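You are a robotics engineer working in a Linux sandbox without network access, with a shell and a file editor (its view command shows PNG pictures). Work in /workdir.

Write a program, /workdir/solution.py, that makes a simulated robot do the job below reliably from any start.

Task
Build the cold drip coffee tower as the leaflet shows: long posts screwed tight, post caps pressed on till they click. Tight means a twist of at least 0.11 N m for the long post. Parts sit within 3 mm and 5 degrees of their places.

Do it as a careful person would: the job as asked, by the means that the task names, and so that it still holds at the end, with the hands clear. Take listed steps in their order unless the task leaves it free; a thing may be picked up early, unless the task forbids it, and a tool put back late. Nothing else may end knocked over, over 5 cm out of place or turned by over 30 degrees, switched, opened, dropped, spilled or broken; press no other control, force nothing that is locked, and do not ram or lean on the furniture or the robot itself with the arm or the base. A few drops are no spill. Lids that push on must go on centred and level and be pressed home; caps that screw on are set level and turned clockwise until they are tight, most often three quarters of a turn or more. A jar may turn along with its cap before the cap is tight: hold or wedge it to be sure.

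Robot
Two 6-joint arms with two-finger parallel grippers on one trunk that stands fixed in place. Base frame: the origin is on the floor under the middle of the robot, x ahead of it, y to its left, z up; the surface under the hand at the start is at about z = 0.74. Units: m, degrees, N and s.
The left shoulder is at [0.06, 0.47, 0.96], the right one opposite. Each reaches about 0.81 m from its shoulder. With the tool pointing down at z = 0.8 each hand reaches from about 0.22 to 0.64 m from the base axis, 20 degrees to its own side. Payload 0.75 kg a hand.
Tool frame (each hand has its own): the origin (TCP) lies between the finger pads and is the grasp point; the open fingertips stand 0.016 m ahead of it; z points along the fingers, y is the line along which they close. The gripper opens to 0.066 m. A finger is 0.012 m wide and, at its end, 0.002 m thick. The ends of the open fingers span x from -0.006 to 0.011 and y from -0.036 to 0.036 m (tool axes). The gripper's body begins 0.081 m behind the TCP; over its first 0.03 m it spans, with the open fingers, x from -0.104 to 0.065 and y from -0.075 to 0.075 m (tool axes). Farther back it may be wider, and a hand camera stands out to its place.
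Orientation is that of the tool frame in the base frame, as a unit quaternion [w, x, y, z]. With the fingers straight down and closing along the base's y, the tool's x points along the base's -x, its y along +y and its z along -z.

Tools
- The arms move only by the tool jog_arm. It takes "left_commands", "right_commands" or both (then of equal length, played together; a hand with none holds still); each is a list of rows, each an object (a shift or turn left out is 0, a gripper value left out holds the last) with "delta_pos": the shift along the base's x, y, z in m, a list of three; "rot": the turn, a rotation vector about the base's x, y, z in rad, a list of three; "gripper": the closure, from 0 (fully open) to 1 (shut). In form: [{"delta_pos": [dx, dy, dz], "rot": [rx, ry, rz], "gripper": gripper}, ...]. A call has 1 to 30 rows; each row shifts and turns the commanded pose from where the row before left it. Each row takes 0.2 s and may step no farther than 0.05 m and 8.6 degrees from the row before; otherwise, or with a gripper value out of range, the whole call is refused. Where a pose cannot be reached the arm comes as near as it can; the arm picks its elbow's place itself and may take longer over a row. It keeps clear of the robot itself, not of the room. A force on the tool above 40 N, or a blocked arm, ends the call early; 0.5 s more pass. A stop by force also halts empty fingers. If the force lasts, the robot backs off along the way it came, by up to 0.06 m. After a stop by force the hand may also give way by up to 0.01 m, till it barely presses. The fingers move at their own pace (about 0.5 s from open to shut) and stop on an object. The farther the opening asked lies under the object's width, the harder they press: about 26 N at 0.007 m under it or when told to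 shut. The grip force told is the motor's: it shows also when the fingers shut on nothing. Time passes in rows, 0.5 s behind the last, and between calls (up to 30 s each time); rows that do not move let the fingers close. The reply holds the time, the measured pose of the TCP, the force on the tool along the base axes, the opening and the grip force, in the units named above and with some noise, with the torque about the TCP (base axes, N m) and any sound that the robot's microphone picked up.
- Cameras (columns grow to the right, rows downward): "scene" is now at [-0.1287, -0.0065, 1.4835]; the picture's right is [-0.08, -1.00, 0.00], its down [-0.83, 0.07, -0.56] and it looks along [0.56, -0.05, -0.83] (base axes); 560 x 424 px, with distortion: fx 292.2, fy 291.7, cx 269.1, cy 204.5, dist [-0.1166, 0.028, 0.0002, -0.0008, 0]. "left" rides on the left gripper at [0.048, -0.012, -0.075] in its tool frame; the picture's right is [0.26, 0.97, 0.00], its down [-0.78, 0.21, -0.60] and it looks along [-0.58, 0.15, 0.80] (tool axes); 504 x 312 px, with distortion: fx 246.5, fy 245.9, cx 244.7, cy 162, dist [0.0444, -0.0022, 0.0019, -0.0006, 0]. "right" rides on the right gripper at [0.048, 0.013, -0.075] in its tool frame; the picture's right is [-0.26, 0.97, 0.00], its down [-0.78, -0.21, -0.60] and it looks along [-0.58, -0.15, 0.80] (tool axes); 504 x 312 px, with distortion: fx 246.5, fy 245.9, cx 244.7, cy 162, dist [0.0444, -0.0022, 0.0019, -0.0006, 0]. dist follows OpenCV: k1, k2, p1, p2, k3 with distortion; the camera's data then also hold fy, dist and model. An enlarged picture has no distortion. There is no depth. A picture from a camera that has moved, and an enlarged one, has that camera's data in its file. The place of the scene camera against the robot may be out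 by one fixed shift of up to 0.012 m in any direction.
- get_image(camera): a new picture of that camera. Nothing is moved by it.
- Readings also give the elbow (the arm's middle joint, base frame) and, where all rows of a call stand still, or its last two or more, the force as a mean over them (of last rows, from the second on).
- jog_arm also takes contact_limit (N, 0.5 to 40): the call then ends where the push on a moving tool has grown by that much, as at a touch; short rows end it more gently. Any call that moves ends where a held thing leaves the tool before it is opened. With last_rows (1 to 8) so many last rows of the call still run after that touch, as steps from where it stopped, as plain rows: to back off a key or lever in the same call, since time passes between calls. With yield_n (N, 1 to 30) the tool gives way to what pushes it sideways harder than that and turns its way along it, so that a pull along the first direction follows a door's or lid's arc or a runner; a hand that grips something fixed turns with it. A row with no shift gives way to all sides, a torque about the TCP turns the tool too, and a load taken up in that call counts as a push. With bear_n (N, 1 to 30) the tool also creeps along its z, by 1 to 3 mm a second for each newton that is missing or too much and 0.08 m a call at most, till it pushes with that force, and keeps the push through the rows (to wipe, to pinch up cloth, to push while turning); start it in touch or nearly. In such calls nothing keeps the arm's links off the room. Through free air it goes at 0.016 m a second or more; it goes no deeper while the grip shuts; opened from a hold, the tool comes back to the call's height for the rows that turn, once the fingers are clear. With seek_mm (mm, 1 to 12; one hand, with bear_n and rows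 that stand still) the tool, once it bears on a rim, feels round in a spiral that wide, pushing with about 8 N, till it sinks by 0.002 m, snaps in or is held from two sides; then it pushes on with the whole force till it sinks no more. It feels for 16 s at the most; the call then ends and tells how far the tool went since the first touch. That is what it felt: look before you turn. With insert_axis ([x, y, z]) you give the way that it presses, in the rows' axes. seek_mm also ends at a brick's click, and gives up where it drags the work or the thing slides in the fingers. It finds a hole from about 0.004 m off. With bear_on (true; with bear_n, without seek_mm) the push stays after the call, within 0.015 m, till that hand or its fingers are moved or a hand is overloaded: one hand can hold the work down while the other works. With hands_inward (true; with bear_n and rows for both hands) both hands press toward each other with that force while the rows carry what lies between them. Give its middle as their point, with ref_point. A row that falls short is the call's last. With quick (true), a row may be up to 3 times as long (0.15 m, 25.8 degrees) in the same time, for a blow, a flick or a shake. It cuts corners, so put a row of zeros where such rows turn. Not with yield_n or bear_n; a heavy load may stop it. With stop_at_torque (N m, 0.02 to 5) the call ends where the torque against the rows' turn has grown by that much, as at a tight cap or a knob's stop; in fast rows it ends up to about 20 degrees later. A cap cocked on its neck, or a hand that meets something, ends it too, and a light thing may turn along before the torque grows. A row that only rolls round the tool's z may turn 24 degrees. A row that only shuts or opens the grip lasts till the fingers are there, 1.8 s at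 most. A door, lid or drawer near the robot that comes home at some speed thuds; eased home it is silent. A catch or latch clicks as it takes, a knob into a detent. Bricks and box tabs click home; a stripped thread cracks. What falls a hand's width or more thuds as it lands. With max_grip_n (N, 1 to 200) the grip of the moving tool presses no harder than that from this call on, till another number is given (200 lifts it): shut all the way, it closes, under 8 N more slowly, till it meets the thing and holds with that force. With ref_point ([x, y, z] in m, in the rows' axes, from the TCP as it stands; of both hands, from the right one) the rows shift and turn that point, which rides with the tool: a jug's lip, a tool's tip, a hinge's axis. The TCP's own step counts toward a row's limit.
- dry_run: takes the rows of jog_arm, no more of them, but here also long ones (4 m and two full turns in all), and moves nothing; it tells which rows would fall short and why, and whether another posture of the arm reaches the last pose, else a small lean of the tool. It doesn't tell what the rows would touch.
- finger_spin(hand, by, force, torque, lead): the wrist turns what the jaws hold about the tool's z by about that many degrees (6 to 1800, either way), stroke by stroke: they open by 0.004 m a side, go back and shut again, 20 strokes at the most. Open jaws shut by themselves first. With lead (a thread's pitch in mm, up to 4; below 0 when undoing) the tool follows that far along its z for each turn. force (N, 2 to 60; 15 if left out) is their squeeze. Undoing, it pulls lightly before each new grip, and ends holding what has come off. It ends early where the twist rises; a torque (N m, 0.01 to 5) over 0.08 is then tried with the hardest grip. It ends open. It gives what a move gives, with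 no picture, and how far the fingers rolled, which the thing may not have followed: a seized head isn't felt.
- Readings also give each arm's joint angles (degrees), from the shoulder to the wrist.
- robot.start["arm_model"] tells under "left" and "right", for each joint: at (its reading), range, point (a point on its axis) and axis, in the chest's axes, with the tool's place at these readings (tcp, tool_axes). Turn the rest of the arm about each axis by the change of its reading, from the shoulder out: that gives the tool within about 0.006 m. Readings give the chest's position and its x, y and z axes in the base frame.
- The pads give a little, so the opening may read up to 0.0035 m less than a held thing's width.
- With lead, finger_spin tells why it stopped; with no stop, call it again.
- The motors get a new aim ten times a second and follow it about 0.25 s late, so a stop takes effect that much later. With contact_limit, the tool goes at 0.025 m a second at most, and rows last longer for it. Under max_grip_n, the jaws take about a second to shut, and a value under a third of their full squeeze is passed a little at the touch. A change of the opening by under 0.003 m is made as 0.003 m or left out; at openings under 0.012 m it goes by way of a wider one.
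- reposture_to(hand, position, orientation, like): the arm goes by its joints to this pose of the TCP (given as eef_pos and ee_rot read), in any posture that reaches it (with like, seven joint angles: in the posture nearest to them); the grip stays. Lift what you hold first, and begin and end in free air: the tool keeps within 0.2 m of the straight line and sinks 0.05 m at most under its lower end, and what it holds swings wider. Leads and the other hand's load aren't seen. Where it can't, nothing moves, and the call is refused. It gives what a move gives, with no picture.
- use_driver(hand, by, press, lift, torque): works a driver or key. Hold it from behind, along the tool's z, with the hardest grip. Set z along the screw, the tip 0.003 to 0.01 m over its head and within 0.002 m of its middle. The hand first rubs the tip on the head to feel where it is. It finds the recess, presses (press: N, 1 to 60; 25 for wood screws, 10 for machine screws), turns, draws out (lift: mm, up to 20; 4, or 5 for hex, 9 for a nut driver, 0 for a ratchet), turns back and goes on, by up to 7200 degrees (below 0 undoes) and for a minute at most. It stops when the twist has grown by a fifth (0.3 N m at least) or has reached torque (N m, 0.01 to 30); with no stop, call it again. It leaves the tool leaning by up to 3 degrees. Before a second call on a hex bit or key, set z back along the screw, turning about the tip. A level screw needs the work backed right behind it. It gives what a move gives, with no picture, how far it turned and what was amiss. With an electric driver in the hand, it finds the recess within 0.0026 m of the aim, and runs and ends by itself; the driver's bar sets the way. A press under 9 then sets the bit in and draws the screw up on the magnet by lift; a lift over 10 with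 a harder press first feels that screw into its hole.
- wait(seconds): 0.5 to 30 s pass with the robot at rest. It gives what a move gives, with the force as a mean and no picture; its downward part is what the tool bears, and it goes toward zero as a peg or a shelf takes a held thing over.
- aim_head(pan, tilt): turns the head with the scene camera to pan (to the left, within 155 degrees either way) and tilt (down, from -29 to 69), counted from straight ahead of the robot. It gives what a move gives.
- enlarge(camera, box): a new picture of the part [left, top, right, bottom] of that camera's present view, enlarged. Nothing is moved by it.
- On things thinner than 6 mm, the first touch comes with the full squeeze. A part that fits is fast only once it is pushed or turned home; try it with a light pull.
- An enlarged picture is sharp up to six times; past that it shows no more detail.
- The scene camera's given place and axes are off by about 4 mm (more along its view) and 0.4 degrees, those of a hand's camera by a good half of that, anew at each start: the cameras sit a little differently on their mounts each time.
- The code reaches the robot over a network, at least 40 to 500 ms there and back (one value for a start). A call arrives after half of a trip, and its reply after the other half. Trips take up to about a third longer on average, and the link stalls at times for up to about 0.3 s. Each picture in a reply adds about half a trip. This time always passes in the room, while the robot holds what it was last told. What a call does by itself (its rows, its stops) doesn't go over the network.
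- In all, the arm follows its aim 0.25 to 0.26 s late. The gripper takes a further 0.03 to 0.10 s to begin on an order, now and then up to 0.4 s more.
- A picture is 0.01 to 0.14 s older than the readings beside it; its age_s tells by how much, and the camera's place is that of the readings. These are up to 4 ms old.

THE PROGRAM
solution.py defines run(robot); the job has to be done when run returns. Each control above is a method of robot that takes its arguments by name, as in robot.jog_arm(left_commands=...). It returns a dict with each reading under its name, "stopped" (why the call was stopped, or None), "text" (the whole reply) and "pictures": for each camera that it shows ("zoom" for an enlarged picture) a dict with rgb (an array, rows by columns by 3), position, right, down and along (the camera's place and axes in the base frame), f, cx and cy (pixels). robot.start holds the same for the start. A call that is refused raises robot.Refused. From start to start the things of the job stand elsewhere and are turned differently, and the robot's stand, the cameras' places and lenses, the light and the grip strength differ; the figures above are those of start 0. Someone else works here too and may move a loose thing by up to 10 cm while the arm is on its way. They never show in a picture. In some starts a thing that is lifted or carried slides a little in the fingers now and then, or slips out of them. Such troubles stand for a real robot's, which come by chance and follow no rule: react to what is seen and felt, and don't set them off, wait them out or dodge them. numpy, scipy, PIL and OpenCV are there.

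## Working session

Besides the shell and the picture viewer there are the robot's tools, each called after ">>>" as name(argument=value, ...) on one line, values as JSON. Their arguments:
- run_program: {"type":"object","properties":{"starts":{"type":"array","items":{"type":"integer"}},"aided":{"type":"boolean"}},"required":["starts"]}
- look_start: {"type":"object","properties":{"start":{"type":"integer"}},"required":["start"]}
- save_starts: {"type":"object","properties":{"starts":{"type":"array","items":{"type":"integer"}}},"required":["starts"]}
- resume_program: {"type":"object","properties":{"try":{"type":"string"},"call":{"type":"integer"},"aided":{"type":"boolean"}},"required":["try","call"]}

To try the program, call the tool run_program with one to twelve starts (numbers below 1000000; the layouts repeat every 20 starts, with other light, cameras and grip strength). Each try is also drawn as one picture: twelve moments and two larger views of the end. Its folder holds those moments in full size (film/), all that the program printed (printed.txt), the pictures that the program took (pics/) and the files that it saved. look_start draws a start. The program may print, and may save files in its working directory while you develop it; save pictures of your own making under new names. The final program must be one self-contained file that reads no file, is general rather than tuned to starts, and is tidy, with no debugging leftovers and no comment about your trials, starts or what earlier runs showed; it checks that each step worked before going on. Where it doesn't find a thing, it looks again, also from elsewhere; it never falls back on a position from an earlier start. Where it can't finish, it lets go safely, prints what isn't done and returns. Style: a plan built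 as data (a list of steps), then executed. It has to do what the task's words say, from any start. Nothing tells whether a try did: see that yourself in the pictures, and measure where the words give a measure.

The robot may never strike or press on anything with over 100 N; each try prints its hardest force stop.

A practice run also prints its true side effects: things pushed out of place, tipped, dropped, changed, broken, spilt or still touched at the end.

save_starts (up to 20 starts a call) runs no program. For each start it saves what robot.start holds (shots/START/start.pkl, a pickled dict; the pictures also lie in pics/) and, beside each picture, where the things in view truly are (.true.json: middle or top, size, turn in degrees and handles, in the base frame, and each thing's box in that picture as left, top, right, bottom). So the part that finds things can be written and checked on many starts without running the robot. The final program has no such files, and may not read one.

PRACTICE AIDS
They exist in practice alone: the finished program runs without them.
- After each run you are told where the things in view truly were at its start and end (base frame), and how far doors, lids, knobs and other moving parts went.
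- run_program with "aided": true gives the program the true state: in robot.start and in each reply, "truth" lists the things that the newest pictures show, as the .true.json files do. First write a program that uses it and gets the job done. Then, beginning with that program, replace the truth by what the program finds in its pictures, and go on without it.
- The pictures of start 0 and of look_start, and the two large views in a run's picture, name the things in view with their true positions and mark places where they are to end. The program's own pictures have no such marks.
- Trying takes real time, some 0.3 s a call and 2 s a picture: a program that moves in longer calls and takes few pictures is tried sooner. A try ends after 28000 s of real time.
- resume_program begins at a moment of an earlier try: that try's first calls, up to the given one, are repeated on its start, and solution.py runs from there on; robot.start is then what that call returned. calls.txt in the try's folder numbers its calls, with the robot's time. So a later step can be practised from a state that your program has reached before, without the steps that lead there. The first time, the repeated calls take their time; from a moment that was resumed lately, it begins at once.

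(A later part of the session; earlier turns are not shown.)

```bash
cd /workdir; cat src/e_search.py src/f_planning.py
```

```text
# ---------------------------------------------------------------- finding parts

MAT_AREA = np.array([[x, y, 0.008] for x in (-0.52, 0.52) for y in (-0.19, 0.29)])
LEAFLET_LEAN = 62.5 * DEG
TINT_TOLERANCE = np.array([0.55, 0.17, 0.3])


def floor_under(world, points, kinds=("mat",)):
    """The height of the table, or of the highest board of these kinds, under each point."""
    height = np.full(points.shape[:-1], TABLE_TOP + world.table.local[2, 3])
    for board in world.parts:
        if board.kind in kinds and board.carrier not in SIDES:
            where, (length, width, _, thickness) = world.where(board), np.array(board.shape.slab) * MM
            over = np.all(abs((points - where[:3, 3])[..., :2] @ where[:2, :2]) < [length, width], axis=-1)
            height[over] = np.maximum(height[over], where[2, 3] + thickness)
    return height


def fallen_poses(shape):
    """The ways other than upright in which a round part can lie, each with its middle over the origin."""
    profile = np.array([[sign * r, z] for _, _, r, *ends in shape.tubes for z in ends for sign in (1, -1)])
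    hull, poses = ConvexHull(profile), []
    for (a, b), (outward, upward, offset) in zip(profile[hull.simplices], hull.equations):
        share = ([0, 0.45 * shape.height] - a) @ (b - a) / ((b - a) @ (b - a))
        if outward > -1e-6 and upward > -0.999 and 0 < share < 1 and norm(b - a) >= 12:
            rest = pose(-UP * offset * MM) @ about(1, np.arctan2(outward, -upward))
            poses.append(shifted(rest, -apply(rest, shape.middle) * [1, 1, 0]))
    return poses


def resting_poses(shape, fallen, step):
    """The poses, over the origin, in which to look for a part."""
    turn = 1.4 * step / shape.size
    if shape.slab:
        return [] if fallen else [about(2, a) for a in np.arange(0, np.pi, turn)]
    return [about(2, a) @ rest for rest in (fallen_poses(shape) if fallen else [np.eye(4)])
            for a in (np.arange(0, 2 * np.pi, turn) if abs(rest[2, 2]) < 0.999 else [0])]


def unexplained_edges(world, picture, camera, shrink):
    """The picture's edge maps without the outlines of the known parts."""
    maps = picture.edge_map(shrink)
    explained = np.zeros(maps.shape[1:], np.uint8)
    for part in world.parts:
        outline = visible_outline(picture, part.shape, inverse(camera) @ world.where(part))
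        for x, y in (outline.pixels / shrink + 0.5).astype(int).tolist():
            cv2.circle(explained, (x, y), 2, 1, -1)
    return np.where(explained, np.minimum(maps, 0.02), maps)


def likely_poses(world, picture, shape, fallen, corners):
    """Tries the part's outline all over the area between the corners. Gives the best poses and the grid's step."""
    camera = world.camera(picture)[0]
    step = 2 * MM + 0.07 * np.sqrt(shape.radius * shape.size)
    low, high = corners.min(axis=0), corners.max(axis=0)
    places = np.stack(np.meshgrid(*[np.arange(low[k], high[k], step) for k in (0, 1)], [0.0]), -1).reshape(-1, 3)
    places[:, 2] = floor_under(world, places, ("mat",) if shape.slab else ("mat", "base", "shelf"))
    seen = apply(inverse(camera), places)
    shown = (seen[:, 2] > 0.05) & picture.shows(picture.pixels(seen))
    places, seen = places[shown], seen[shown]
    if not len(places):
        return [], step
    shrink = int(np.clip(0.6 * step * picture.focal / np.median(seen[:, 2]), 1, 12) + 0.5)
    maps = unexplained_edges(world, picture, camera, shrink)
    cells = np.unique(np.floor(seen[:, :2] / seen[:, 2:] / 0.22), axis=0, return_inverse=True)[1].ravel()
    trials = []
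    for rest in resting_poses(shape, fallen, step):
        for cell in range(cells.max() + 1):
            members = np.flatnonzero(cells == cell)
            where = inverse(camera) @ shifted(rest, places[members].mean(axis=0))
            outline = visible_outline(picture, shape, where)
            if len(outline.points) >= 14:
                few = slice(None, None, 1 + len(outline.points) // 70)
                points = seen[members, None] + apply(rest, outline.points[few]) @ camera[:3, :3]
                score = picture.match(picture.pixels(points), outline.normals[few], shrink, maps)
                trials += [(score[k], shifted(rest, places[members[k]])) for k in np.argsort(-score)[:12]]
    trials.sort(key=lambda trial: -trial[0])
    solids = [(part.shape, inverse(world.where(part))) for part in world.parts if part.kind not in ("mat", "peg")]
    best = []
    for _, where in trials[:600]:
        middle = apply(where, shape.middle[None])
        apart = all(norm(where[:2] - other[:2]) @ [1, 1] > 0.8 or norm((where - other)[:3, 3]) > 3 * step for other in best)
        if apart and all(solid.distance(apply(into, middle))[0] > 5 * MM for solid, into in solids):
            best.append(where)
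            if len(best) == 10:
                break
    return best, step


def tint_of(world, picture, shape, where):
    """The colour of a part at this pose in the camera's frame, against that of the mat."""
    mat, camera = world.of_kind("mat")[0], world.camera(picture)[0]
    spots = np.array([[x, y, 0.008] for x in np.linspace(-0.35, 0.35, 29) for y in np.linspace(-0.12, 0.12, 11)])
    colours = []
    for points in (apply(where, shape.middle + 0.6 * (shape.skin() - shape.middle)),
                   apply(inverse(camera) @ world.where(mat), spots)):
        pixels = picture.pixels(points)
        pixels = pixels[picture.shows(pixels) & (points[:, 2] > 0.02)]
        if len(pixels) < 12:
            return None
        colours.append(np.median(picture.sample(pixels[None])[0], axis=0) + 5)
    red, green, blue = np.log(colours[0] / colours[1])
    return np.array([(red + green + blue) / 3, red - green, blue - green])


def plausible(world, picture, part, fit):
    """Whether the fitted part has the right colour and stands clear of the known ones."""
    points = apply(world.camera(picture)[0] @ fit.where, part.shape.skin())
    clear = all(np.mean(other.shape.distance(apply(inverse(world.where(other)), points)) < -2.5 * MM) < 0.3
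                for other in world.parts if other is not part and other.shape.tint)
    tint = tint_of(world, picture, part.shape, fit.where)
    trace("tint", part.kind, tint, clear, fit.support, fit.count)
    return clear and (tint is None or np.all(abs(tint - part.shape.tint) < TINT_TOLERANCE))


def settled(world, part, where, step):
    """A guess (pose, covariance) for a part that rests near this pose. Across the edge of the mat it may lean."""
    points, middle = apply(where, part.shape.skin()), apply(where, part.shape.middle)
    uneven = np.ptp(floor_under(world, middle + 1.2 * (points - middle))) > 2 * MM and part.kind != "base"
    if uneven:
        x, y, _ = (points - middle).T
        roll, pitch, rise = linprog([0, 0, 1], -np.c_[y, -x, np.ones(len(x))], points[:, 2] - floor_under(world, points),
                                    bounds=[(-0.25, 0.25), (-0.25, 0.25), (None, None)]).x
        where = pose(middle + UP * rise, [roll, pitch, 0]) @ pose(-middle) @ where
    upright = tilt(where) < 0.3
    lean = 4 if uneven or not upright else 0.3
    turn = 0.1 if upright and not part.shape.slab else np.degrees(step / part.shape.size)
    height = 3 if uneven else 2 if part.kind == "base" else 0.6
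    return where, level_spread(part.shape, where, (lean, lean, turn), (step / MM, step / MM, height))


def find(world, picture, part, corners, fallen=False, hints=()):
    """Looks for a part at the hinted poses and in the area between the corners, and learns its pose if it is there."""
    part.found, found = False, []
    poses, step = likely_poses(world, picture, part.shape, fallen, corners)
    guesses = [settled(world, part, where, step) for where in poses]
    guesses += [(where, level_spread(part.shape, where, 2, (1.5, 1.5, 4))) for where in hints]
    before = part.local, part.carrier, world.cov.copy()
    for guess in guesses:
        world.restart(part, *guess)
        fit = fit_part(world, picture, part)
        if fit and fit.good and fit.count >= 24 and fit.support > 0.7 and plausible(world, picture, part, fit):
            found.append(((fit.support - 0.5) * fit.count ** 0.5, guess))
    part.local, part.carrier, world.cov = before
    part.found = False
    if found:
        world.restart(part, *max(found, key=lambda option: option[0])[1])
        observe(world, picture, [part])
    return part.found


def find_board(world, picture, part):
    """Finds the mat as a grey field, or the leaflet as a white one, that does not go on beyond its rim."""
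    red, green, blue = np.moveaxis(picture.smooth + 5, -1, 0)
    warmth = np.log(red / blue)
    half = np.array([*part.shape.slab[:2], np.inf]) * MM
    if part.kind == "mat":
        shade = green / np.median(green[warmth > np.percentile(warmth, 85)])
        field = np.clip(2 - warmth / 0.14, 0, 1) * np.clip(shade / 0.12 - 3.3, 0, 1) * (shade < 1.3)
        rest, distances = np.eye(4), np.arange(0.28, 0.6, 0.008)
    else:
        field = np.clip(blue / np.percentile(blue, 98) / 0.2 - 3.3, 0, 1)
        rest, distances = about(0, LEAFLET_LEAN) @ pose([0, half[1], 0]), np.arange(0.45, 0.85, 0.008)
    rim = part.shape.edge_points[:len(part.shape.edge_points) // 2:2]
    bands = np.vstack([rim * (1 + offset * MM / half) for offset in (-30, -8, 8, 20)])
    into_camera = inverse(world.camera(picture)[0])
    places = np.array([[x, y, TABLE_TOP] for x in distances for y in np.arange(-0.4, 0.4, 0.008)])
    best = -np.inf, None
    for turn in np.arange(-116, -63, 2) * DEG:
        pixels = picture.pixels(apply(into_camera, places[:, None] + apply(about(2, turn) @ rest, bands)))
        values = cv2.remap(field.astype(np.float32), pixels.astype(np.float32), None, cv2.INTER_LINEAR)
        inner, outer = values.reshape(len(places), 2, -1).mean(axis=2).T
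        contrast = np.where(inner > 0.4, inner - 3 * outer, -np.inf)
        if contrast.max() > best[0]:
            best = contrast.max(), pose(places[contrast.argmax()], UP * turn) @ rest
    trace("board", part.kind, best[0], field)
    if best[1] is not None:
        lean = 0.1 if part.kind == "mat" else 1
        world.restart(part, best[1], level_spread(part.shape, best[1], (lean, lean, 1.5), (6, 6, 0.3)))
        observe(world, picture, [part])


# ---------------------------------------------------------------- grasps and paths

LEAST_ROOM = 3 * MM
HEADINGS = np.arange(24) * 15 * DEG
LEANS = np.array([0, 10, 20, 30, 40, 50, 60, 75, 90, 110, 130]) * DEG
LIFT = 0.035
RELAY_COST = 5.0


class Obstacles:
    """The things that stand in the room now, apart from the ignored ones, and further (shape, pose) pairs."""

    def __init__(self, world, ignored=(), further=()):
        self.world = world
        self.things = [(part.shape, world.where(part)) for part in world.parts
                       if part.kind != "mat" and part.carrier not in SIDES and part not in ignored] + list(further)

    def room(self, points, far=0.04):
        """The distance of each point from the nearest thing, at most far."""
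        flat = points.reshape(-1, 3)
        room = np.full(len(flat), far)
        low, high = flat.min(axis=0), flat.max(axis=0)
        for shape, where in self.things:
            middle = apply(where, shape.middle)
            if norm(middle - np.clip(middle, low, high)) < shape.size + far:
                near = np.flatnonzero(np.einsum("ij,ij->i", flat - middle, flat - middle) < (shape.size + far) ** 2)
                room[near] = np.minimum(room[near], shape.distance(apply(inverse(where), flat[near])))
        return room.reshape(points.shape[:-1])

    def room_for(self, tools, points, grazing=False):
        """For each tool pose, the least room around these points of the tool frame.

        With grazing, the fingertips may come close to the floor."""
        placed = points @ tools[:, :3, :3].transpose(0, 2, 1) + tools[:, None, :3, 3]
        floor = (placed[..., 2] - floor_under(self.world, placed)) * np.where(grazing & (points[:, 2] > -0.01), 8, 1)
        return np.minimum(self.room(placed), floor).min(axis=1)


def opening_for(shape):
    return min(FULL_OPENING, (shape.grip[1] + np.clip(0.8 * shape.grip[1], 12, 18)) * MM)


def grasp_pose(shape, lean):
    """The tool's pose in the frame of a part that it holds with this lean. Thin parts are held across by the tips."""
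    height, ahead = shape.grip[0] + abs(np.sin(2 * lean)), PAD_AHEAD
    if abs(lean) > 45 * DEG and shape.waist:
        height, ahead = shape.waist, 12 * MM if shape.grip[1] < 30 else PAD_AHEAD
    return pose(UP * height * MM) @ about(1, np.pi - lean) @ pose(-UP * ahead)


def grips_for(shape):
    """The ways to hold a part: (side, grasp)."""
    leans = [lean for lean in np.r_[LEANS, -LEANS[1:]] if shape.waist or abs(lean) < 55 * DEG]
    grasps = [grasp_pose(shape, lean) for lean in leans]
    points = hand_points(opening_for(shape))
    return [(side, grasp) for grasp in grasps if shape.distance(apply(grasp, points)).min() > MM for side in SIDES]


def stand_off(shape):
    """How far the tool goes back along its z to be clear of the part."""
    return max(shape.height - shape.grip[0] + 30, 50) * MM


def turns_of(shape):
    """The turns about its own z that leave a part looking the same."""
    return np.array([about(2, a) for a in (HEADINGS[::12] if shape.slab else HEADINGS)])


def strain(side, tools):
    """What it costs the arm to hold these tool poses; infinite where it cannot."""
    q = joints_for(side, tools)
    degrees = q / DEG
    cost = ((np.maximum(55 - degrees[..., 2], 0) / 18) ** 2 + (np.maximum(35 - degrees[..., 4], 0) / 12) ** 2
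            + (degrees[..., 3] / 70) ** 2 + (degrees[..., 5] / 130) ** 4)
    return np.where(within_limits(q), cost, np.inf)


def holding_cost(side, shape, tools):
    """The arm's strain, and a price for leaning the tool."""
    lean = np.arccos(np.clip(-tools[..., 2, 2], -1, 1))
    return np.where(lean < 80 * DEG, strain(side, tools) + (lean / ((40 if shape.slab else 55) * DEG)) ** 2, np.inf)


def best_stance(obstacles, side, shape, where, grasp, rise):
    """The cheapest tool pose for holding a part at this place with this grasp: (cost, pose).

    The hand must be able to come in along its z, and to carry the part straight up by rise."""
    tools = where @ turns_of(shape) @ grasp
    backed = [tools @ pose(-UP * stand_off(shape) * share) for share in (0.4, 1)]
    lifted = shifted(tools, UP * rise)
    cost = ((holding_cost(side, shape, tools) + holding_cost(side, shape, lifted)) / 2
            + np.where(strain(side, backed[1]) < np.inf, 0, np.inf))
    points = hand_points(opening_for(shape))
    best = np.inf, None
    for k in np.argsort(cost):
        if cost[k] >= best[0]:
            break
        room = obstacles.room_for(np.array([tools[k], backed[0][k], backed[1][k], lifted[k]]), points, True).min()
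        total = cost[k] + (max(16 * MM - room, 0) / (6 * MM)) ** 2
        if room > LEAST_ROOM and total < best[0]:
            best = total, tools[k]
    return best


def within_reach(side, tool):
    """Joint angles for the tool pose, drawn in towards the shoulder where the arm's reach asks for that."""
    wrist = tool[:3, 3] - tool[:3, 2] * HAND - SHOULDER[side]
    reach = np.sqrt(max(0.59 ** 2 - wrist[2] ** 2, 0.01))
    drawn_in = shifted(tool, -wrist * [1, 1, 0] * max(1 - reach / norm(wrist[:2]), 0))
    return np.clip(joints_for(side, drawn_in), JOINT_LOW, JOINT_HIGH)


def interpolate(side, corners, step, turn):
    """Joint angles along straight lines through the corners, at most a step and a turn of the tool apart."""
    path = [corners[0]]
    for a, b in zip(corners, corners[1:]):
        tools = [forward(side, a + (b - a) * share)[0] for share in np.linspace(0, 1, 7)]
        size = max(max(norm(m[:3, 3] - n[:3, 3]) / step, norm(rotation_vector(m[:3, :3] @ n[:3, :3].T)) / turn)
                   for m, n in zip(tools, tools[1:]))
        count = max(int(np.ceil(6 * size)), 1)
        path += [a + (b - a) * (k + 1) / count for k in range(count)]
    return path


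def plan_path(world, side, goal):
    """Joint angles, one a row, of a clear way from where the arm is to the goal angles; slow where it is narrow."""
    obstacles, start = Obstacles(world), world.joints[side]
    points, held = hand_points(world.gap[side]), world.held_by(side)
    if held:
        points = np.vstack([points, apply(held.local, held.shape.skin())])

    def room_along(path):
        tools = np.array([world.correction(side, q)[0] @ forward(side, q)[0] for q in path])
        forearms = np.array([np.linspace(*links(side, q)[1:], 8) for q in path])
        return np.minimum(obstacles.room_for(tools, points), obstacles.room(forearms, far=0.08).min(axis=1) - 0.038)

    def corners(vias):
        return [start, *[within_reach(side, via) for via in vias], goal]

    def rated(vias):
        room = room_along(interpolate(side, corners(vias), 15 * MM, 6 * DEG))
        lacking = max(min(LEAST_ROOM, room[0] - MM, room[-1] - MM) - room.min(), 0)
        return lacking, len(room) + ((np.maximum(30 * MM - room, 0) / (5 * MM)) ** 2).sum(), room.min(), vias

    def price(way):
        return way[1] + (2000 + 300 * way[0] / MM) * (way[0] > 0)

    ends = [forward(side, q)[0] for q in (start, goal)]
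    ways = [rated([])]
    for extra in (0.01, 0.04, 0.09, 0.15, 0.22, 0.3):
        if ways[-1][2] < 30 * MM:
            top = max(end[2, 3] for end in ends) + extra
            ways.append(rated([shifted(end, UP * (top - end[2, 3])) for end in ends]))
    best, chance = min(ways, key=price), np.random.default_rng(0)
    fair = min(*room_along([start, goal]), 15 * MM) - MM
    for trial in range(200):
        if best[2] >= fair or (trial >= 50 and best[0] == 0):
            break
        vias = list(best[3] or ends)
        vias[trial % 2] = shifted(vias[trial % 2], chance.normal(0, 0.02 + 0.02 * (trial % 3), 3))
        best = min(best, rated(vias), key=price)
    if best[0] > 0:
        raise Setback(f"no clear way for the {side} arm")
    path = interpolate(side, corners(best[3]), 10 * MM, 1.85 * DEG)
    room, rows, k = room_along(path), [start], 0
    while k < len(path) - 1:
        k = min(k + int(np.clip(room[k:k + 5].min() / (7 * MM), 1, 4)), len(path) - 1)
        rows.append(path[k])
    return rows


@dataclass
class Leg:
    """One carry: the hand, its pose in the part's frame as it takes it, and the part's pose as it is put down."""
    cost: float
    part: Part
    side: str
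    grasp: np.ndarray
    end: np.ndarray
    relay: bool


def relay_spots(obstacles, shape, rests, groups):
    """A few clear spots on the mat, with a price for crowding, that suit some grip from each of the groups."""
    world = obstacles.world
    mat, half = world.where(world.of_kind("mat")[0]), np.array(SHAPES["mat"].slab[:2]) * MM - 12 * MM
    step = 0.02 if len(rests) < 7 else 0.04
    places = apply(mat, np.array([[x, y, 0] for x in np.arange(-half[0], half[0], step)
                                  for y in np.arange(-half[1], half[1], step)]))
    places[:, 2] = floor_under(world, places)
    spots = np.array([shifted(rest, place) for place in places for rest in rests])
    points = shape.skin() @ spots[:, :3, :3].transpose(0, 2, 1) + spots[:, None, :3, 3]
    room = obstacles.room(points).min(axis=1)
    usable = np.all(abs(apply(inverse(mat), points)[..., :2]) < half, axis=(1, 2)) & (room > 12 * MM)
    spots, crowding = spots[usable], (np.maximum(35 * MM - room[usable], 0) / (14 * MM)) ** 2
    turned = spots[:, None] @ turns_of(shape)[::1 if shape.slab else 2]
    guess = crowding + sum(np.min([holding_cost(side, shape, turned @ grasp).min(axis=1, initial=np.inf)
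                                   for side, grasp in group], axis=0) for group in groups)
    chosen = []
    for k in np.argsort(guess):
        if guess[k] < np.inf and len(chosen) < 12 and all(norm(spots[k] - other).sum() > 0.035 for other, _ in chosen):
            chosen.append((spots[k], crowding[k]))
    return chosen


def plan_leg(world, part, goal, rise, shunned, later=None):
    """The first carry of the cheapest way to bring a part to its goal, maybe by way of spots on the mat.

    shunned are earlier legs that went wrong. With later, a list of (shape, pose) that will stand in the room
    by the time the part is needed, the part is only put aside."""
    shape, start = part.shape, world.where(part)
    now, then = Obstacles(world, [part]), Obstacles(world, [part], later or ())
    grips = grips_for(shape)
    if part.carrier in SIDES:
        grips.append((part.carrier, inverse(part.local)))
    dislike = np.array([1.0 * (grasp[2, 2] > -0.7) + sum(
        2.0 for leg in shunned if leg.part is part and leg.side == side and norm(leg.grasp[2] - grasp[2]) < 0.25)
        for side, grasp in grips])

    def stances(obstacles, where, height):
        return [best_stance(obstacles, side, shape, where, grasp, height) for side, grasp in grips]

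    takes = stances(now, start, LIFT)
    if part.carrier in SIDES:
        takes = [(np.inf, None)] * (len(grips) - 1) + [(0.0, world.where(part.carrier))]
    places, tolls = [takes, stances(then, goal, rise)], [np.inf, 0.0]
    groups = [[grip for grip, (cost, _) in zip(grips, place) if cost < np.inf] for place in places]
    groups[1] = groups[1] or (grips if later is not None else [])
    upright = [about(2, a) for a in (HEADINGS[:12:2] if shape.slab else [0])]
    lying = [about(2, a) @ rest for rest in ([] if shape.slab else fallen_poses(shape))
             if abs(rest[2, 2]) < 0.3 for a in HEADINGS[::2]]
    total = np.full(1, np.inf)
    for rests, enough in (([], RELAY_COST + 3), (upright, 25), (lying if tilt(start) > 0.5 else [], 0)):
        if not all(groups):
            break
        if rests:
            for spot, crowding in relay_spots(then, shape, rests, groups if rests is upright else [groups[0], grips]):
                places.append(stances(then, spot, LIFT))
                tolls.append(RELAY_COST + crowding)
        holds = np.array([[cost for cost, _ in place] for place in places]) + dislike
        carries = (holds[:, None] + holds).min(axis=2) + tolls
        onward = np.r_[np.inf, 0, np.full(len(places) - 2, np.inf if later is None else 60)]
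        for _ in range(2):
            onward[2:] = np.minimum(onward, (carries + onward).min(axis=1))[2:]
        total = carries[0] + onward
        total[1] = total[1] if later is None else np.inf
        if total.min() < enough:
            break
    if total.min() == np.inf:
        return None
    there = total.argmin()
    grip = (holds[0] + holds[there]).argmin()
    grasp = inverse(start) @ takes[grip][1]
    return Leg(total.min(), part, grips[grip][0], grasp, places[there][grip][1] @ inverse(grasp), there != 1)
```

```bash
cd /workdir; cat src/g_motion.py src/h_skills.py
```

```text
# ---------------------------------------------------------------- driving the robot

STIFFNESS = np.array([130.0, 190.0, 190.0, 45.0, 90.0, 40.0])
STIR = 0.06 * DEG


def joint_lead(side, q, ways):
    """How far the joints' commands must lead them when they last moved these ways (-1 to 1)."""
    reach = norm((links(side, q)[2] - SHOULDER[side])[:2])
    friction = np.array([0.07, 1.4 * reach, 0.38, 0.16, 0.2, 0.04])
    return (ways * friction + [0, -1.2 * reach, 0.3, 0, -0.8, 0]) * DEG


def read_pose(reply, side):
    w, *axis = reply[side + "_ee_rot"]
    angle = 2 * np.arctan2(norm(axis), w)
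    return pose(reply[side + "_eef_pos"], np.array(axis) / norm(axis) * angle)


def read_joints(reply, side):
    angles = np.array(reply[side + "_joint angles"])[[0, 1, 3, 4, 5, 6]] * DEG
    return angles * ([-1, 1, 1, -1, 1, -1] if side == "left" else 1)


class Rig:
    """The robot and what it knows. aim is each arm's commanded pose, ways how each joint last moved."""

    def __init__(self, robot):
        self.robot, self.world = robot, World()
        self.lenses, self.clicks = robot.start["pictures"], 0
        self.note(robot.start)
        self.mount = {side: inverse(self.world.reading[side]) @ camera_pose(self.lenses[side]) for side in SIDES}
        self.ways = {side: np.zeros(6) for side in SIDES}
        self.aim = {}
        for side in SIDES:
            self.rest_aim(side)
        robot.aim_head(pan=0, tilt=54)
        self.scene_pose = self.take("scene").given

    def note(self, reply):
        for side in SIDES:
            self.world.note_arm(side, read_pose(reply, side), read_joints(reply, side), reply[side + "_finger_gap"])
        self.reply = reply
        self.clicks += "click" in reply.get("text", "")
        return reply

    def send(self, side, aims, closure=None, **options):
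        """Plays commanded poses, one a row. Gives why the robot stopped early, or None."""
        rows = []
        for aim in aims:
            last = self.aim[side]
            shift, turn = aim[:3, 3] - last[:3, 3], rotation_vector(aim[:3, :3] @ last[:3, :3].T)
            count = int(max(norm(shift) / 0.049, norm(turn) / (8.5 * DEG))) + 1
            rows += [{"delta_pos": (shift / count).tolist(), "rot": (turn / count).tolist()} for _ in range(count)]
            self.aim[side] = aim
        if closure is not None:
            rows[0]["gripper"] = closure
        return self.jog(side, rows, **options)

    def jog(self, side, rows, **options):
        for first in range(0, len(rows), 30):
            reply = self.note(self.robot.jog_arm(**{side + "_commands": rows[first:first + 30]}, **options))
            if reply["stopped"]:
                self.rest_aim(side)
                return reply["stopped"]
        return None

    def rest_aim(self, side):
        """Takes the arm to be at rest and free, so that its command is its reading plus the friction lag."""
        self.aim[side] = self.command(side, joints_for(side, self.world.reading[side]))

    def command(self, side, q):
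        return forward(side, q + joint_lead(side, q, self.ways[side]))[0]

    def follow(self, side, path, free=True):
        """Moves through joint angles, leading each joint by its friction so that it ends where it should."""
        at = joints_for(side, self.world.reading[side])
        aims = []
        for q in path:
            moves = abs(q - at) > STIR
            self.ways[side] = np.where(moves, np.sign(q - at), self.ways[side])
            at = np.where(moves, q, at)
            aims.append(self.command(side, q))
        stopped = self.send(side, aims + aims[-1:])
        trace("follow", self, side, path)
        if free:
            self.rest_aim(side)
        if stopped:
            raise Setback(f"the {side} arm was stopped: {stopped}")

    def angles(self, side, tool):
        """The joint readings at which the tool truly has this pose."""
        q = joints_for(side, self.world.reading_for(side, tool))
        if q[2] < ELBOW_OFFSET + 3 * DEG or abs(q[5]) > 174.5 * DEG:
            raise Setback(f"a pose is out of reach of the {side} arm")
        return q

    def travel(self, side, tool):
        """Goes to a tool pose by a way that is clear of all known things."""
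        *path, goal = plan_path(self.world, side, self.angles(side, tool))
        self.follow(side, path[1:] + [path[-1] + (goal - path[-1]) * share for share in (0.55, 0.85, 1)])

    def slide(self, side, tool, step=10 * MM, free=True):
        """Goes to a tool pose along a straight line."""
        start = self.world.where(side)
        away = to_twist(inverse(start) @ tool)
        count = int(max(norm(away[3:]) / step, norm(away[:3]) / (4 * DEG))) + 1
        self.follow(side, [self.angles(side, between(start, tool, (k + 1) / count)) for k in range(count)], free)

    def home_in(self, side, tool, point=np.zeros(3), sideways=0.5 * MM, upright=1.5 * MM, tries=4):
        """Corrects the tool's pose until a point of the tool frame is this near to where it should be."""
        for _ in range(tries):
            off = apply(self.world.where(side), point) - apply(tool, point)
            if norm(off[:2]) < sideways and abs(off[2]) < upright:
                return
            self.slide(side, tool)

    def push(self, side, force, point=np.zeros(3), rows=2):
        """Makes a point of the tool frame, which touches something, push on it with this force."""
        q = joints_for(side, self.world.reading[side])
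        tool, twists = forward(side, q)
        bend = (twists[3:].T + np.cross(twists[:3].T, apply(tool, point))) @ force / STIFFNESS
        self.ways[side] = np.where(abs(bend) > STIR / 2, np.sign(bend), 0)
        last, aim = self.aim[side], self.command(side, q + bend)
        return self.send(side, [between(last, aim, (k + 1) / rows) for k in range(rows)])

    def roll(self, side, angle, step, **options):
        """Turns the last joint alone, to this angle."""
        start = self.aim[side]
        turn = angle - joints_for(side, start)[5]
        count = int(abs(turn) / step) + 1
        row = {"rot": (start[:3, 2] * turn / count).tolist()}
        self.aim[side] = start @ about(2, turn)
        return self.jog(side, [row] * count, **options)

    def twist_felt(self, side):
        """The torque that opposes the roll of the tool, with the joint's friction in it."""
        return -self.world.reading[side][:3, 2] @ self.reply[side + "_torque"]

    def set_fingers(self, side, gap):
        if abs(self.world.gap[side] - gap) > 2.5 * MM:
            self.send(side, [self.aim[side]] * 2, closure=float(1 - gap / FULL_OPENING))
        return self.world.gap[side]

    def park(self, side):
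        tool = tool_at(SHOULDER[side] + [0.25, 0, 0.15])
        if norm(self.world.where(side)[:3, 3] - tool[:3, 3]) > 0.04:
            self.travel(side, tool)

    def camera_now(self, camera):
        if camera == "scene":
            return self.scene_pose @ from_twist(self.world.state[self.world.camera_error[camera]])
        return self.world.where(camera) @ self.mount[camera]

    def take(self, camera, middle=0, zoom=1):
        """An enlarged picture around a pixel of the camera's plain view."""
        size = np.array(PICTURE_SIZE[camera])
        corner = np.clip(middle - size / zoom / 2, 0, size - size / zoom)
        box = [int(round(v)) for v in np.r_[corner, corner + size / zoom]]
        data = self.robot.enlarge(camera=camera, box=box)["pictures"]["zoom"]
        self.world.renew(self.world.shake, spread(0.04, 0.1))
        return Picture(camera, data["rgb"], camera_pose(data), data["f"], (data["cx"], data["cy"]))

    def plain_pixels(self, camera, points):
        lens = self.lenses[camera]
        seen = apply(inverse(self.camera_now(camera)), points)
        rays = np.clip(seen[:, :2] / np.maximum(seen[:, 2:], 0.01), -1.2, 1.2)
        square = (rays ** 2).sum(axis=1, keepdims=True)
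        k1, k2 = lens.get("dist", (0, 0))[:2]
        return lens["f"] * rays * (1 + k1 * square + k2 * square ** 2) + [lens["cx"], lens["cy"]]

    def overview(self, corners):
        """One sharp picture of the area between these corners, put together from enlarged pictures."""
        focal, tile = 1400.0, np.array([520, 380])
        seen = apply(inverse(self.scene_pose), corners)
        rays = seen[:, :2] / seen[:, 2:]
        counts = np.round(np.ptp(rays, axis=0) * focal / tile + 0.2).astype(int)
        centre = counts * tile / 2 - focal * (rays.min(axis=0) + rays.max(axis=0)) / 2
        size = tuple((counts * tile).tolist())
        rgb, painted = np.zeros((*size[::-1], 3), np.float32), np.zeros(size[::-1], bool)
        for middle in tile * (np.array(list(np.ndindex(*counts))) + 0.5):
            point = apply(self.camera_now("scene"), np.r_[(middle - centre) / focal, 1])
            piece = self.take("scene", self.plain_pixels("scene", point[None])[0], focal / self.lenses["scene"]["f"])
            scale = focal / piece.focal
            onto = np.c_[np.eye(2) * scale, centre - scale * piece.centre]
            layer = cv2.warpAffine(piece.rgb + np.float32(1), onto, size, flags=cv2.INTER_CUBIC,
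                                   borderMode=cv2.BORDER_REPLICATE).clip(1)
            inside = cv2.warpAffine(np.ones(piece.rgb.shape[:2], np.float32), onto, size) > 0.999
            if (inside & painted).any():
                layer *= np.median(rgb[inside & painted] / layer[inside & painted], axis=0)
            rgb[~painted] = layer[~painted]
            painted |= inside
        return Picture("scene", rgb, self.scene_pose, focal, centre)

    def look(self, camera, subjects, border=20):
        """Takes a picture framed on these parts and learns from it. Gives {part: fit} for those that should show."""
        world = self.world
        size = np.array(PICTURE_SIZE[camera])
        points = np.vstack([apply(world.where(part), part.shape.skin()) for part in subjects])
        pixels = np.clip(self.plain_pixels(camera, points), 0, size)
        low, high = pixels.min(axis=0), pixels.max(axis=0)
        zoom = np.clip((size / (high - low + 2 * border)).min(), *((4.5, 6) if camera == "scene" else (1, 2.5)))
        picture = self.take(camera, (low + high) / 2, zoom)
        fits = observe(world, picture, subjects if camera == "scene" else [part for part in world.parts if part.shape.tint])
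        trace("look", self, picture, subjects)
        return fits

    def sees(self, side, part, others=(), both=False):
        """Looks at a part with the hand's camera, and also from the head if that does not settle it.

        True if it is where it should be, False if it is not, None if too little of it shows to tell."""
        fits = []
        for camera in (side, "scene"):
            if both or not any(fit.good for fit in fits):
                fits += filter(None, [self.look(camera, [part, *others], 20 if both else 40).get(part)])
        return True if any(fit.good for fit in fits) else False if any(fit.bad for fit in fits) else None


# ---------------------------------------------------------------- skills

TIGHT = 0.125


def nearest_arm(point):
    return min(SIDES, key=lambda side: norm(point - SHOULDER[side]))


def aim_camera(rig, side, point, lean, roll):
    """Brings the hand to where its camera sees the point above the fingertips. False if there is no room."""
    heading = np.arctan2(*(point - SHOULDER[side])[1::-1])
    tool = tool_at(np.zeros(3), heading, lean * DEG) @ about(2, roll * DEG)
    tool = shifted(tool, point - apply(tool @ rig.mount[side], np.array([0, -0.1, 0.24])))
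    if strain(side, tool) > 6 or Obstacles(rig.world).room_for(tool[None], hand_points(FULL_OPENING))[0] < 0.025:
        return False
    rig.park(OTHER[side])
    rig.travel(side, tool)
    return True


def calibrate(rig, side, base):
    """Looks at the parts from several sides, which shows the errors of the arm and of its camera."""
    world = rig.world
    large = [part for part in world.parts if part.shape.tint and part.shape.size > 0.035]
    large.sort(key=lambda part: norm(world.where(part)[:3, 3] - world.where(base)[:3, 3]))
    for lean, roll in ((10, 0), (30, 0), (15, 70), (30, 160), (15, -70), (-10, 0)):
        for part in large:
            if aim_camera(rig, side, apply(world.where(part), part.shape.middle), lean, roll):
                rig.look(side, [part], border=45)
                break


def sweep(rig, lost, hints):
    """Looks for lost parts with the hands' cameras, all over the mat and around it."""
    world = rig.world
    mat = world.where(world.of_kind("mat")[0])
    for point in apply(mat, np.array([[x, y, 0.008] for x in (0, 0.2, -0.2, 0.42, -0.42) for y in (0.12, -0.07)])):
        side = nearest_arm(point)
        for views in (((30, 160), (30, -160), (40, 90), (40, -90)), ((20, 80), (20, -80), (10, 0))):
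            if all(part.found for part in lost):
                return
            if any(aim_camera(rig, side, point, *view) for view in views):
                picture = rig.take(side, rig.plain_pixels(side, point[None])[0], 1.45)
                observe(world, picture, [part for part in world.parts if part.shape.tint])
                for fallen in (False, True):
                    for part in lost:
                        if not part.found:
                            find(world, picture, part, apply(mat, MAT_AREA), fallen, hints(part))
                trace("look", rig, picture, lost)
                break


def holds(rig, side, part):
    return -5 < rig.world.gap[side] / MM - part.shape.grip[1] < 2.5


def close_on(rig, side, part):
    rig.set_fingers(side, 0)
    if not holds(rig, side, part):
        raise Setback(f"the fingers did not close on the {part.kind}")


def reach_for(rig, side, part, grasp):
    """Brings the open fingers round the part, checking on the way that it is still there."""
    world = rig.world
    planned, back = world.where(part), stand_off(part.shape)

    def tool(distance):
        return world.where(part) @ grasp @ pose(-UP * distance)

    def check(seen):
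        if not seen or norm((world.where(part) - planned)[:3, 3]) > 0.018:
            raise Setback(f"the {part.kind} is not where it was")

    rig.park(OTHER[side])
    rig.travel(side, tool(back))
    rig.set_fingers(side, opening_for(part.shape))
    check(rig.sees(side, part))
    rig.slide(side, tool(back - 10 * MM))
    rig.slide(side, tool(7 * MM))
    check(rig.sees(side, part) is not False)
    rig.slide(side, tool(0), step=2 * MM)


def pick_up(rig, side, part, grasp):
    world = rig.world
    reach_for(rig, side, part, grasp)
    rig.home_in(side, world.where(part) @ grasp, sideways=0.8 * MM, upright=1.2 * MM, tries=2)
    close_on(rig, side, part)
    world.hand_over(part, side)
    world.loosen(part, grip_spread(part, (0.7, 0.3, 1), (0.3, 1, 0.3)))
    rig.look(side, [part], 40)
    hand = world.where(side)
    rig.slide(side, shifted(hand, UP * 14 * MM), step=3 * MM)
    rig.slide(side, shifted(hand, UP * LIFT))
    check_hold(rig, side, part)


def check_hold(rig, side, part, others=()):
    """Makes sure that the part is still in the hand, and finds how it sits there."""
    if not holds(rig, side, part):
        raise Setback(f"the {part.kind} has slipped out")
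    if not rig.sees(side, part, others, both=True):
        rig.world.loosen(part, grip_spread(part, (1, 12, 1), (5, 0.3, 8)))
        if not rig.sees(side, part, others, both=True):
            raise Setback(f"the {part.kind} does not show in the hand")


def wiggle(rig, side, tool, radius):
    """Feels around a tool pose in a spiral, with the waist and the wrist alone."""
    q = rig.angles(side, tool)
    here, twists = forward(side, q)
    point = apply(here, rig.world.held_by(side).local[:3, 3])
    moves = (twists[3:] + np.cross(twists[:3].T, point).T)[:2, [0, 4]]
    path = []
    for k in range(1, 25):
        offset = radius * min(0.25 + k / 20, 1) * np.array([np.cos(k * np.pi / 4), np.sin(k * np.pi / 4)])
        path.append(q.copy())
        path[-1][[0, 4]] += np.linalg.lstsq(moves, offset, rcond=0.2)[0]
    rig.follow(side, path + [q], free=False)


def lower_into(rig, side, part, seat, depth, around):
    """Lowers the held part into its seat. seat() is its pose there, depth how far it goes in."""
    world = rig.world

    def tool(height):
        return shifted(seat(), UP * height) @ inverse(part.local)

    def height():
        return (world.where(part) - seat())[2, 3]

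    rig.travel(side, tool(depth + 20 * MM))
    check_hold(rig, side, part, around)
    rig.slide(side, tool(depth + 9 * MM), step=4 * MM)
    for _ in range(3):
        check_hold(rig, side, part, around)
        for above in (6, 3):
            rig.slide(side, tool(depth + above * MM), step=2 * MM)
        rig.home_in(side, tool(depth + 2.5 * MM), part.local[:3, 3], upright=2.5 * MM, tries=3)
        trace("aligned", to_twist(inverse(seat()) @ world.where(part)) / U)
        for stage in [depth - sunk for sunk in (8 * MM, 20 * MM, 40 * MM) if sunk < depth] + [-5 * MM]:
            rig.slide(side, tool(stage), step=2 * MM, free=False)
            trace("stage", round(stage / MM), to_twist(inverse(seat()) @ world.where(part)) / U)
            if height() > (min(stage + 8 * MM, depth - 3 * MM) if stage > 0 else 1.8 * MM):
                wiggle(rig, side, tool(stage), 2.5 * MM)
                trace("wiggled", to_twist(inverse(seat()) @ world.where(part)) / U)
            if height() > (depth - 3 * MM if stage > 0 else 2.5 * MM):
                break
        else:
            return
        rig.slide(side, tool(depth + 9 * MM), step=3 * MM)
    raise Setback(f"the {part.kind} does not go into its place")


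def set_down(rig, side, part, where):
    """Puts the held part on the mat and takes the hand away."""
    def tool(height):
        return shifted(where, UP * height) @ inverse(part.local)

    rig.travel(side, tool(LIFT))
    rig.sees(side, part, both=True)
    rig.slide(side, tool(8 * MM), step=5 * MM)
    rig.slide(side, tool(-3 * MM), step=2 * MM, free=False)
    let_go(rig, side, part, rig.world.table)
    rig.look(side, [part], 40)


def relax(rig, side):
    """Takes the push off the arm, so that it stays where it is when the fingers open."""
    rig.ways[side][:] = 0
    rig.send(side, [rig.command(side, joints_for(side, rig.world.reading[side]))])


def release(rig, side, part):
    relax(rig, side)
    rig.set_fingers(side, opening_for(part.shape))
    rig.rest_aim(side)


def back_off(rig, side, distance):
    rig.slide(side, rig.world.where(side) @ pose(-UP * distance))


def let_go(rig, side, part, carrier):
    """Leaves the held part on its new carrier and draws the hand back."""
    relax(rig, side)
    rig.world.hand_over(part, carrier)
    rig.world.loosen(part, level_spread(part.shape, rig.world.where(part), 1.5, (1.2, 1.2, 2.2)))
    release(rig, side, part)
    back_off(rig, side, stand_off(part.shape))


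def grasp_among(world, side, part, shape, where, leans):
    """The best grasp, in the part's frame, on a piece of it that has this shape and pose."""
    obstacles = Obstacles(world, [part])
    cost, tool = min((best_stance(obstacles, side, shape, where, grasp_pose(shape, lean), 0) for lean in leans),
                     key=lambda stance: stance[0])
    if cost == np.inf:
        raise Setback(f"the {part.kind} cannot be reached")
    return inverse(world.where(part)) @ tool


def drag(rig, side, base, handle, grasp, shift):
    """Draws the base along the mat by a stud or a post."""
    world = rig.world
    reach_for(rig, side, handle, grasp)
    rig.home_in(side, world.where(handle) @ grasp, sideways=0.8 * MM, upright=1.2 * MM, tries=2)
    close_on(rig, side, handle)
    start, way, moved = world.where(side), shift / norm(shift), np.zeros(3)
    world.loosen(base, level_spread(base.shape, base.local, (0, 0, 6), (10, 10, 0)))
    for ahead in np.arange(8 * MM, norm(shift) + 35 * MM, 8 * MM):
        if moved @ way > norm(shift) - 3 * MM or ahead - moved @ way > 35 * MM:
            break
        rig.slide(side, shifted(start, way * ahead), step=2 * MM, free=False)
        base.local = shifted(base.local, -moved)
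        moved = (world.where(side) - start)[:3, 3] * [1, 1, 0]
        base.local = shifted(base.local, moved)
        trace("drag", ahead / MM, moved / MM, rig.reply[side + "_wrist_force"], world.gap[side])
    release(rig, side, handle)
    back_off(rig, side, stand_off(handle.shape))


def screw_in(rig, post, base):
    """Turns the post with the wrist, stroke by stroke, until its thread holds more than the torque asked for."""
    world = rig.world
    side = nearest_arm(world.where(post)[:3, 3])
    grasp = grasp_among(world, side, post, post.shape, world.where(post), LEANS[:4])
    reach_for(rig, side, post, grasp)

    def upright():
        on_axis = pose(apply(world.where(post), UP * 0.062)) @ about(1, np.pi)
        return on_axis @ about(2, rotation_vector(inverse(on_axis) @ world.where(side))[2])

    def mean_twist(step):
        felt = []
        for _ in range(5):
            rig.roll(side, joints_for(side, rig.aim[side])[5] + step, 8 * DEG)
            felt.append(rig.twist_felt(side))
        trace("felt", np.round(felt, 2))
        return np.mean(felt[1:])

    rig.slide(side, upright())
    first_roll, friction, tight = world.joints[side][5], None, False
    for _ in range(8):
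        rig.roll(side, -166 * DEG, 23 * DEG)
        friction = mean_twist(1.2 * DEG) if friction is None else friction
        if not rig.sees(side, post, [base]):
            raise Setback("the post is out of sight")
        trace("stroke", to_twist(inverse(upright()) @ world.where(side)) / U, to_twist(post.local)[3:] / MM, norm((world.where(post)[:3, 3] - SHOULDER[side])[:2]))
        rig.home_in(side, upright(), sideways=0.6 * MM, upright=3 * MM, tries=3)
        close_on(rig, side, post)
        rig.push(side, -UP * 3)
        if rig.roll(side, 135 * DEG, 11 * DEG, stop_at_torque=0.1):
            rig.push(side, -UP * 3)
            tight = mean_twist(6 * DEG) - friction > TIGHT
        release(rig, side, post)
        world.loosen(post, spread((0.3, 0.3, 0), (0.2, 0.2, 1)))
        rig.look("scene", [post, base])
        if tight:
            break
    rig.roll(side, first_roll, 23 * DEG)
    rig.slide(side, world.where(post) @ grasp)
    back_off(rig, side, stand_off(post.shape))
    if not tight:
        raise Setback("the post does not get tight")


def press_on(rig, part, forces):
    """Presses on the top of a part with shut fingers, harder and harder, and stops at a click."""
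    world = rig.world
    obstacles, points = Obstacles(world, [part]), hand_points(0)

    def tip(lean):
        return np.array([-5 * MM * np.sign(lean), 0, 16 * MM])

    def tool(heading, lean, height):
        return tool_at(apply(world.where(part), UP * (part.shape.height * MM + height)), heading, lean) @ pose(-tip(lean))

    options = []
    for side, heading, lean in product(SIDES, HEADINGS, LEANS[:6]):
        tools = np.array([tool(heading, lean, height) for height in (0, 0.03)])
        cost = strain(side, tools).mean() + (lean / (30 * DEG)) ** 2
        if cost < np.inf and obstacles.room_for(tools, points).min() > 8 * MM:
            options.append((cost, side, heading, lean))
    if not options:
        raise Setback(f"the {part.kind} cannot be reached for pressing")
    _, side, heading, lean = min(options)
    rig.park(OTHER[side])
    rig.travel(side, tool(heading, lean, 0.03))
    rig.sees(side, part, both=True)
    rig.set_fingers(side, 0)
    for height in (0.012, 0.005):
        rig.slide(side, tool(heading, lean, height), step=3 * MM)
    rig.home_in(side, tool(heading, lean, 0.003), tip(lean), sideways=0.8 * MM, upright=2.5 * MM, tries=3)
    clicks = rig.clicks
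    rig.slide(side, tool(heading, lean, -0.004), step=2 * MM, free=False)
    for force in forces:
        rig.push(side, -UP * force, tip(lean))
        trace("press", force, round(lean / DEG), (apply(world.where(side), tip(lean)) - apply(world.where(part), UP * part.shape.height * MM)) / MM, rig.reply[side + "_wrist_force"], truth_of(rig, part))
        if rig.clicks > clicks:
            break
    rig.push(side, np.zeros(3), tip(lean), rows=4)
    rig.slide(side, shifted(world.where(side), UP * 0.03), step=5 * MM)
    rig.set_fingers(side, opening_for(part.shape))
    world.loosen(part, spread(1, (0.5, 0.5, 3)))
    return side
```

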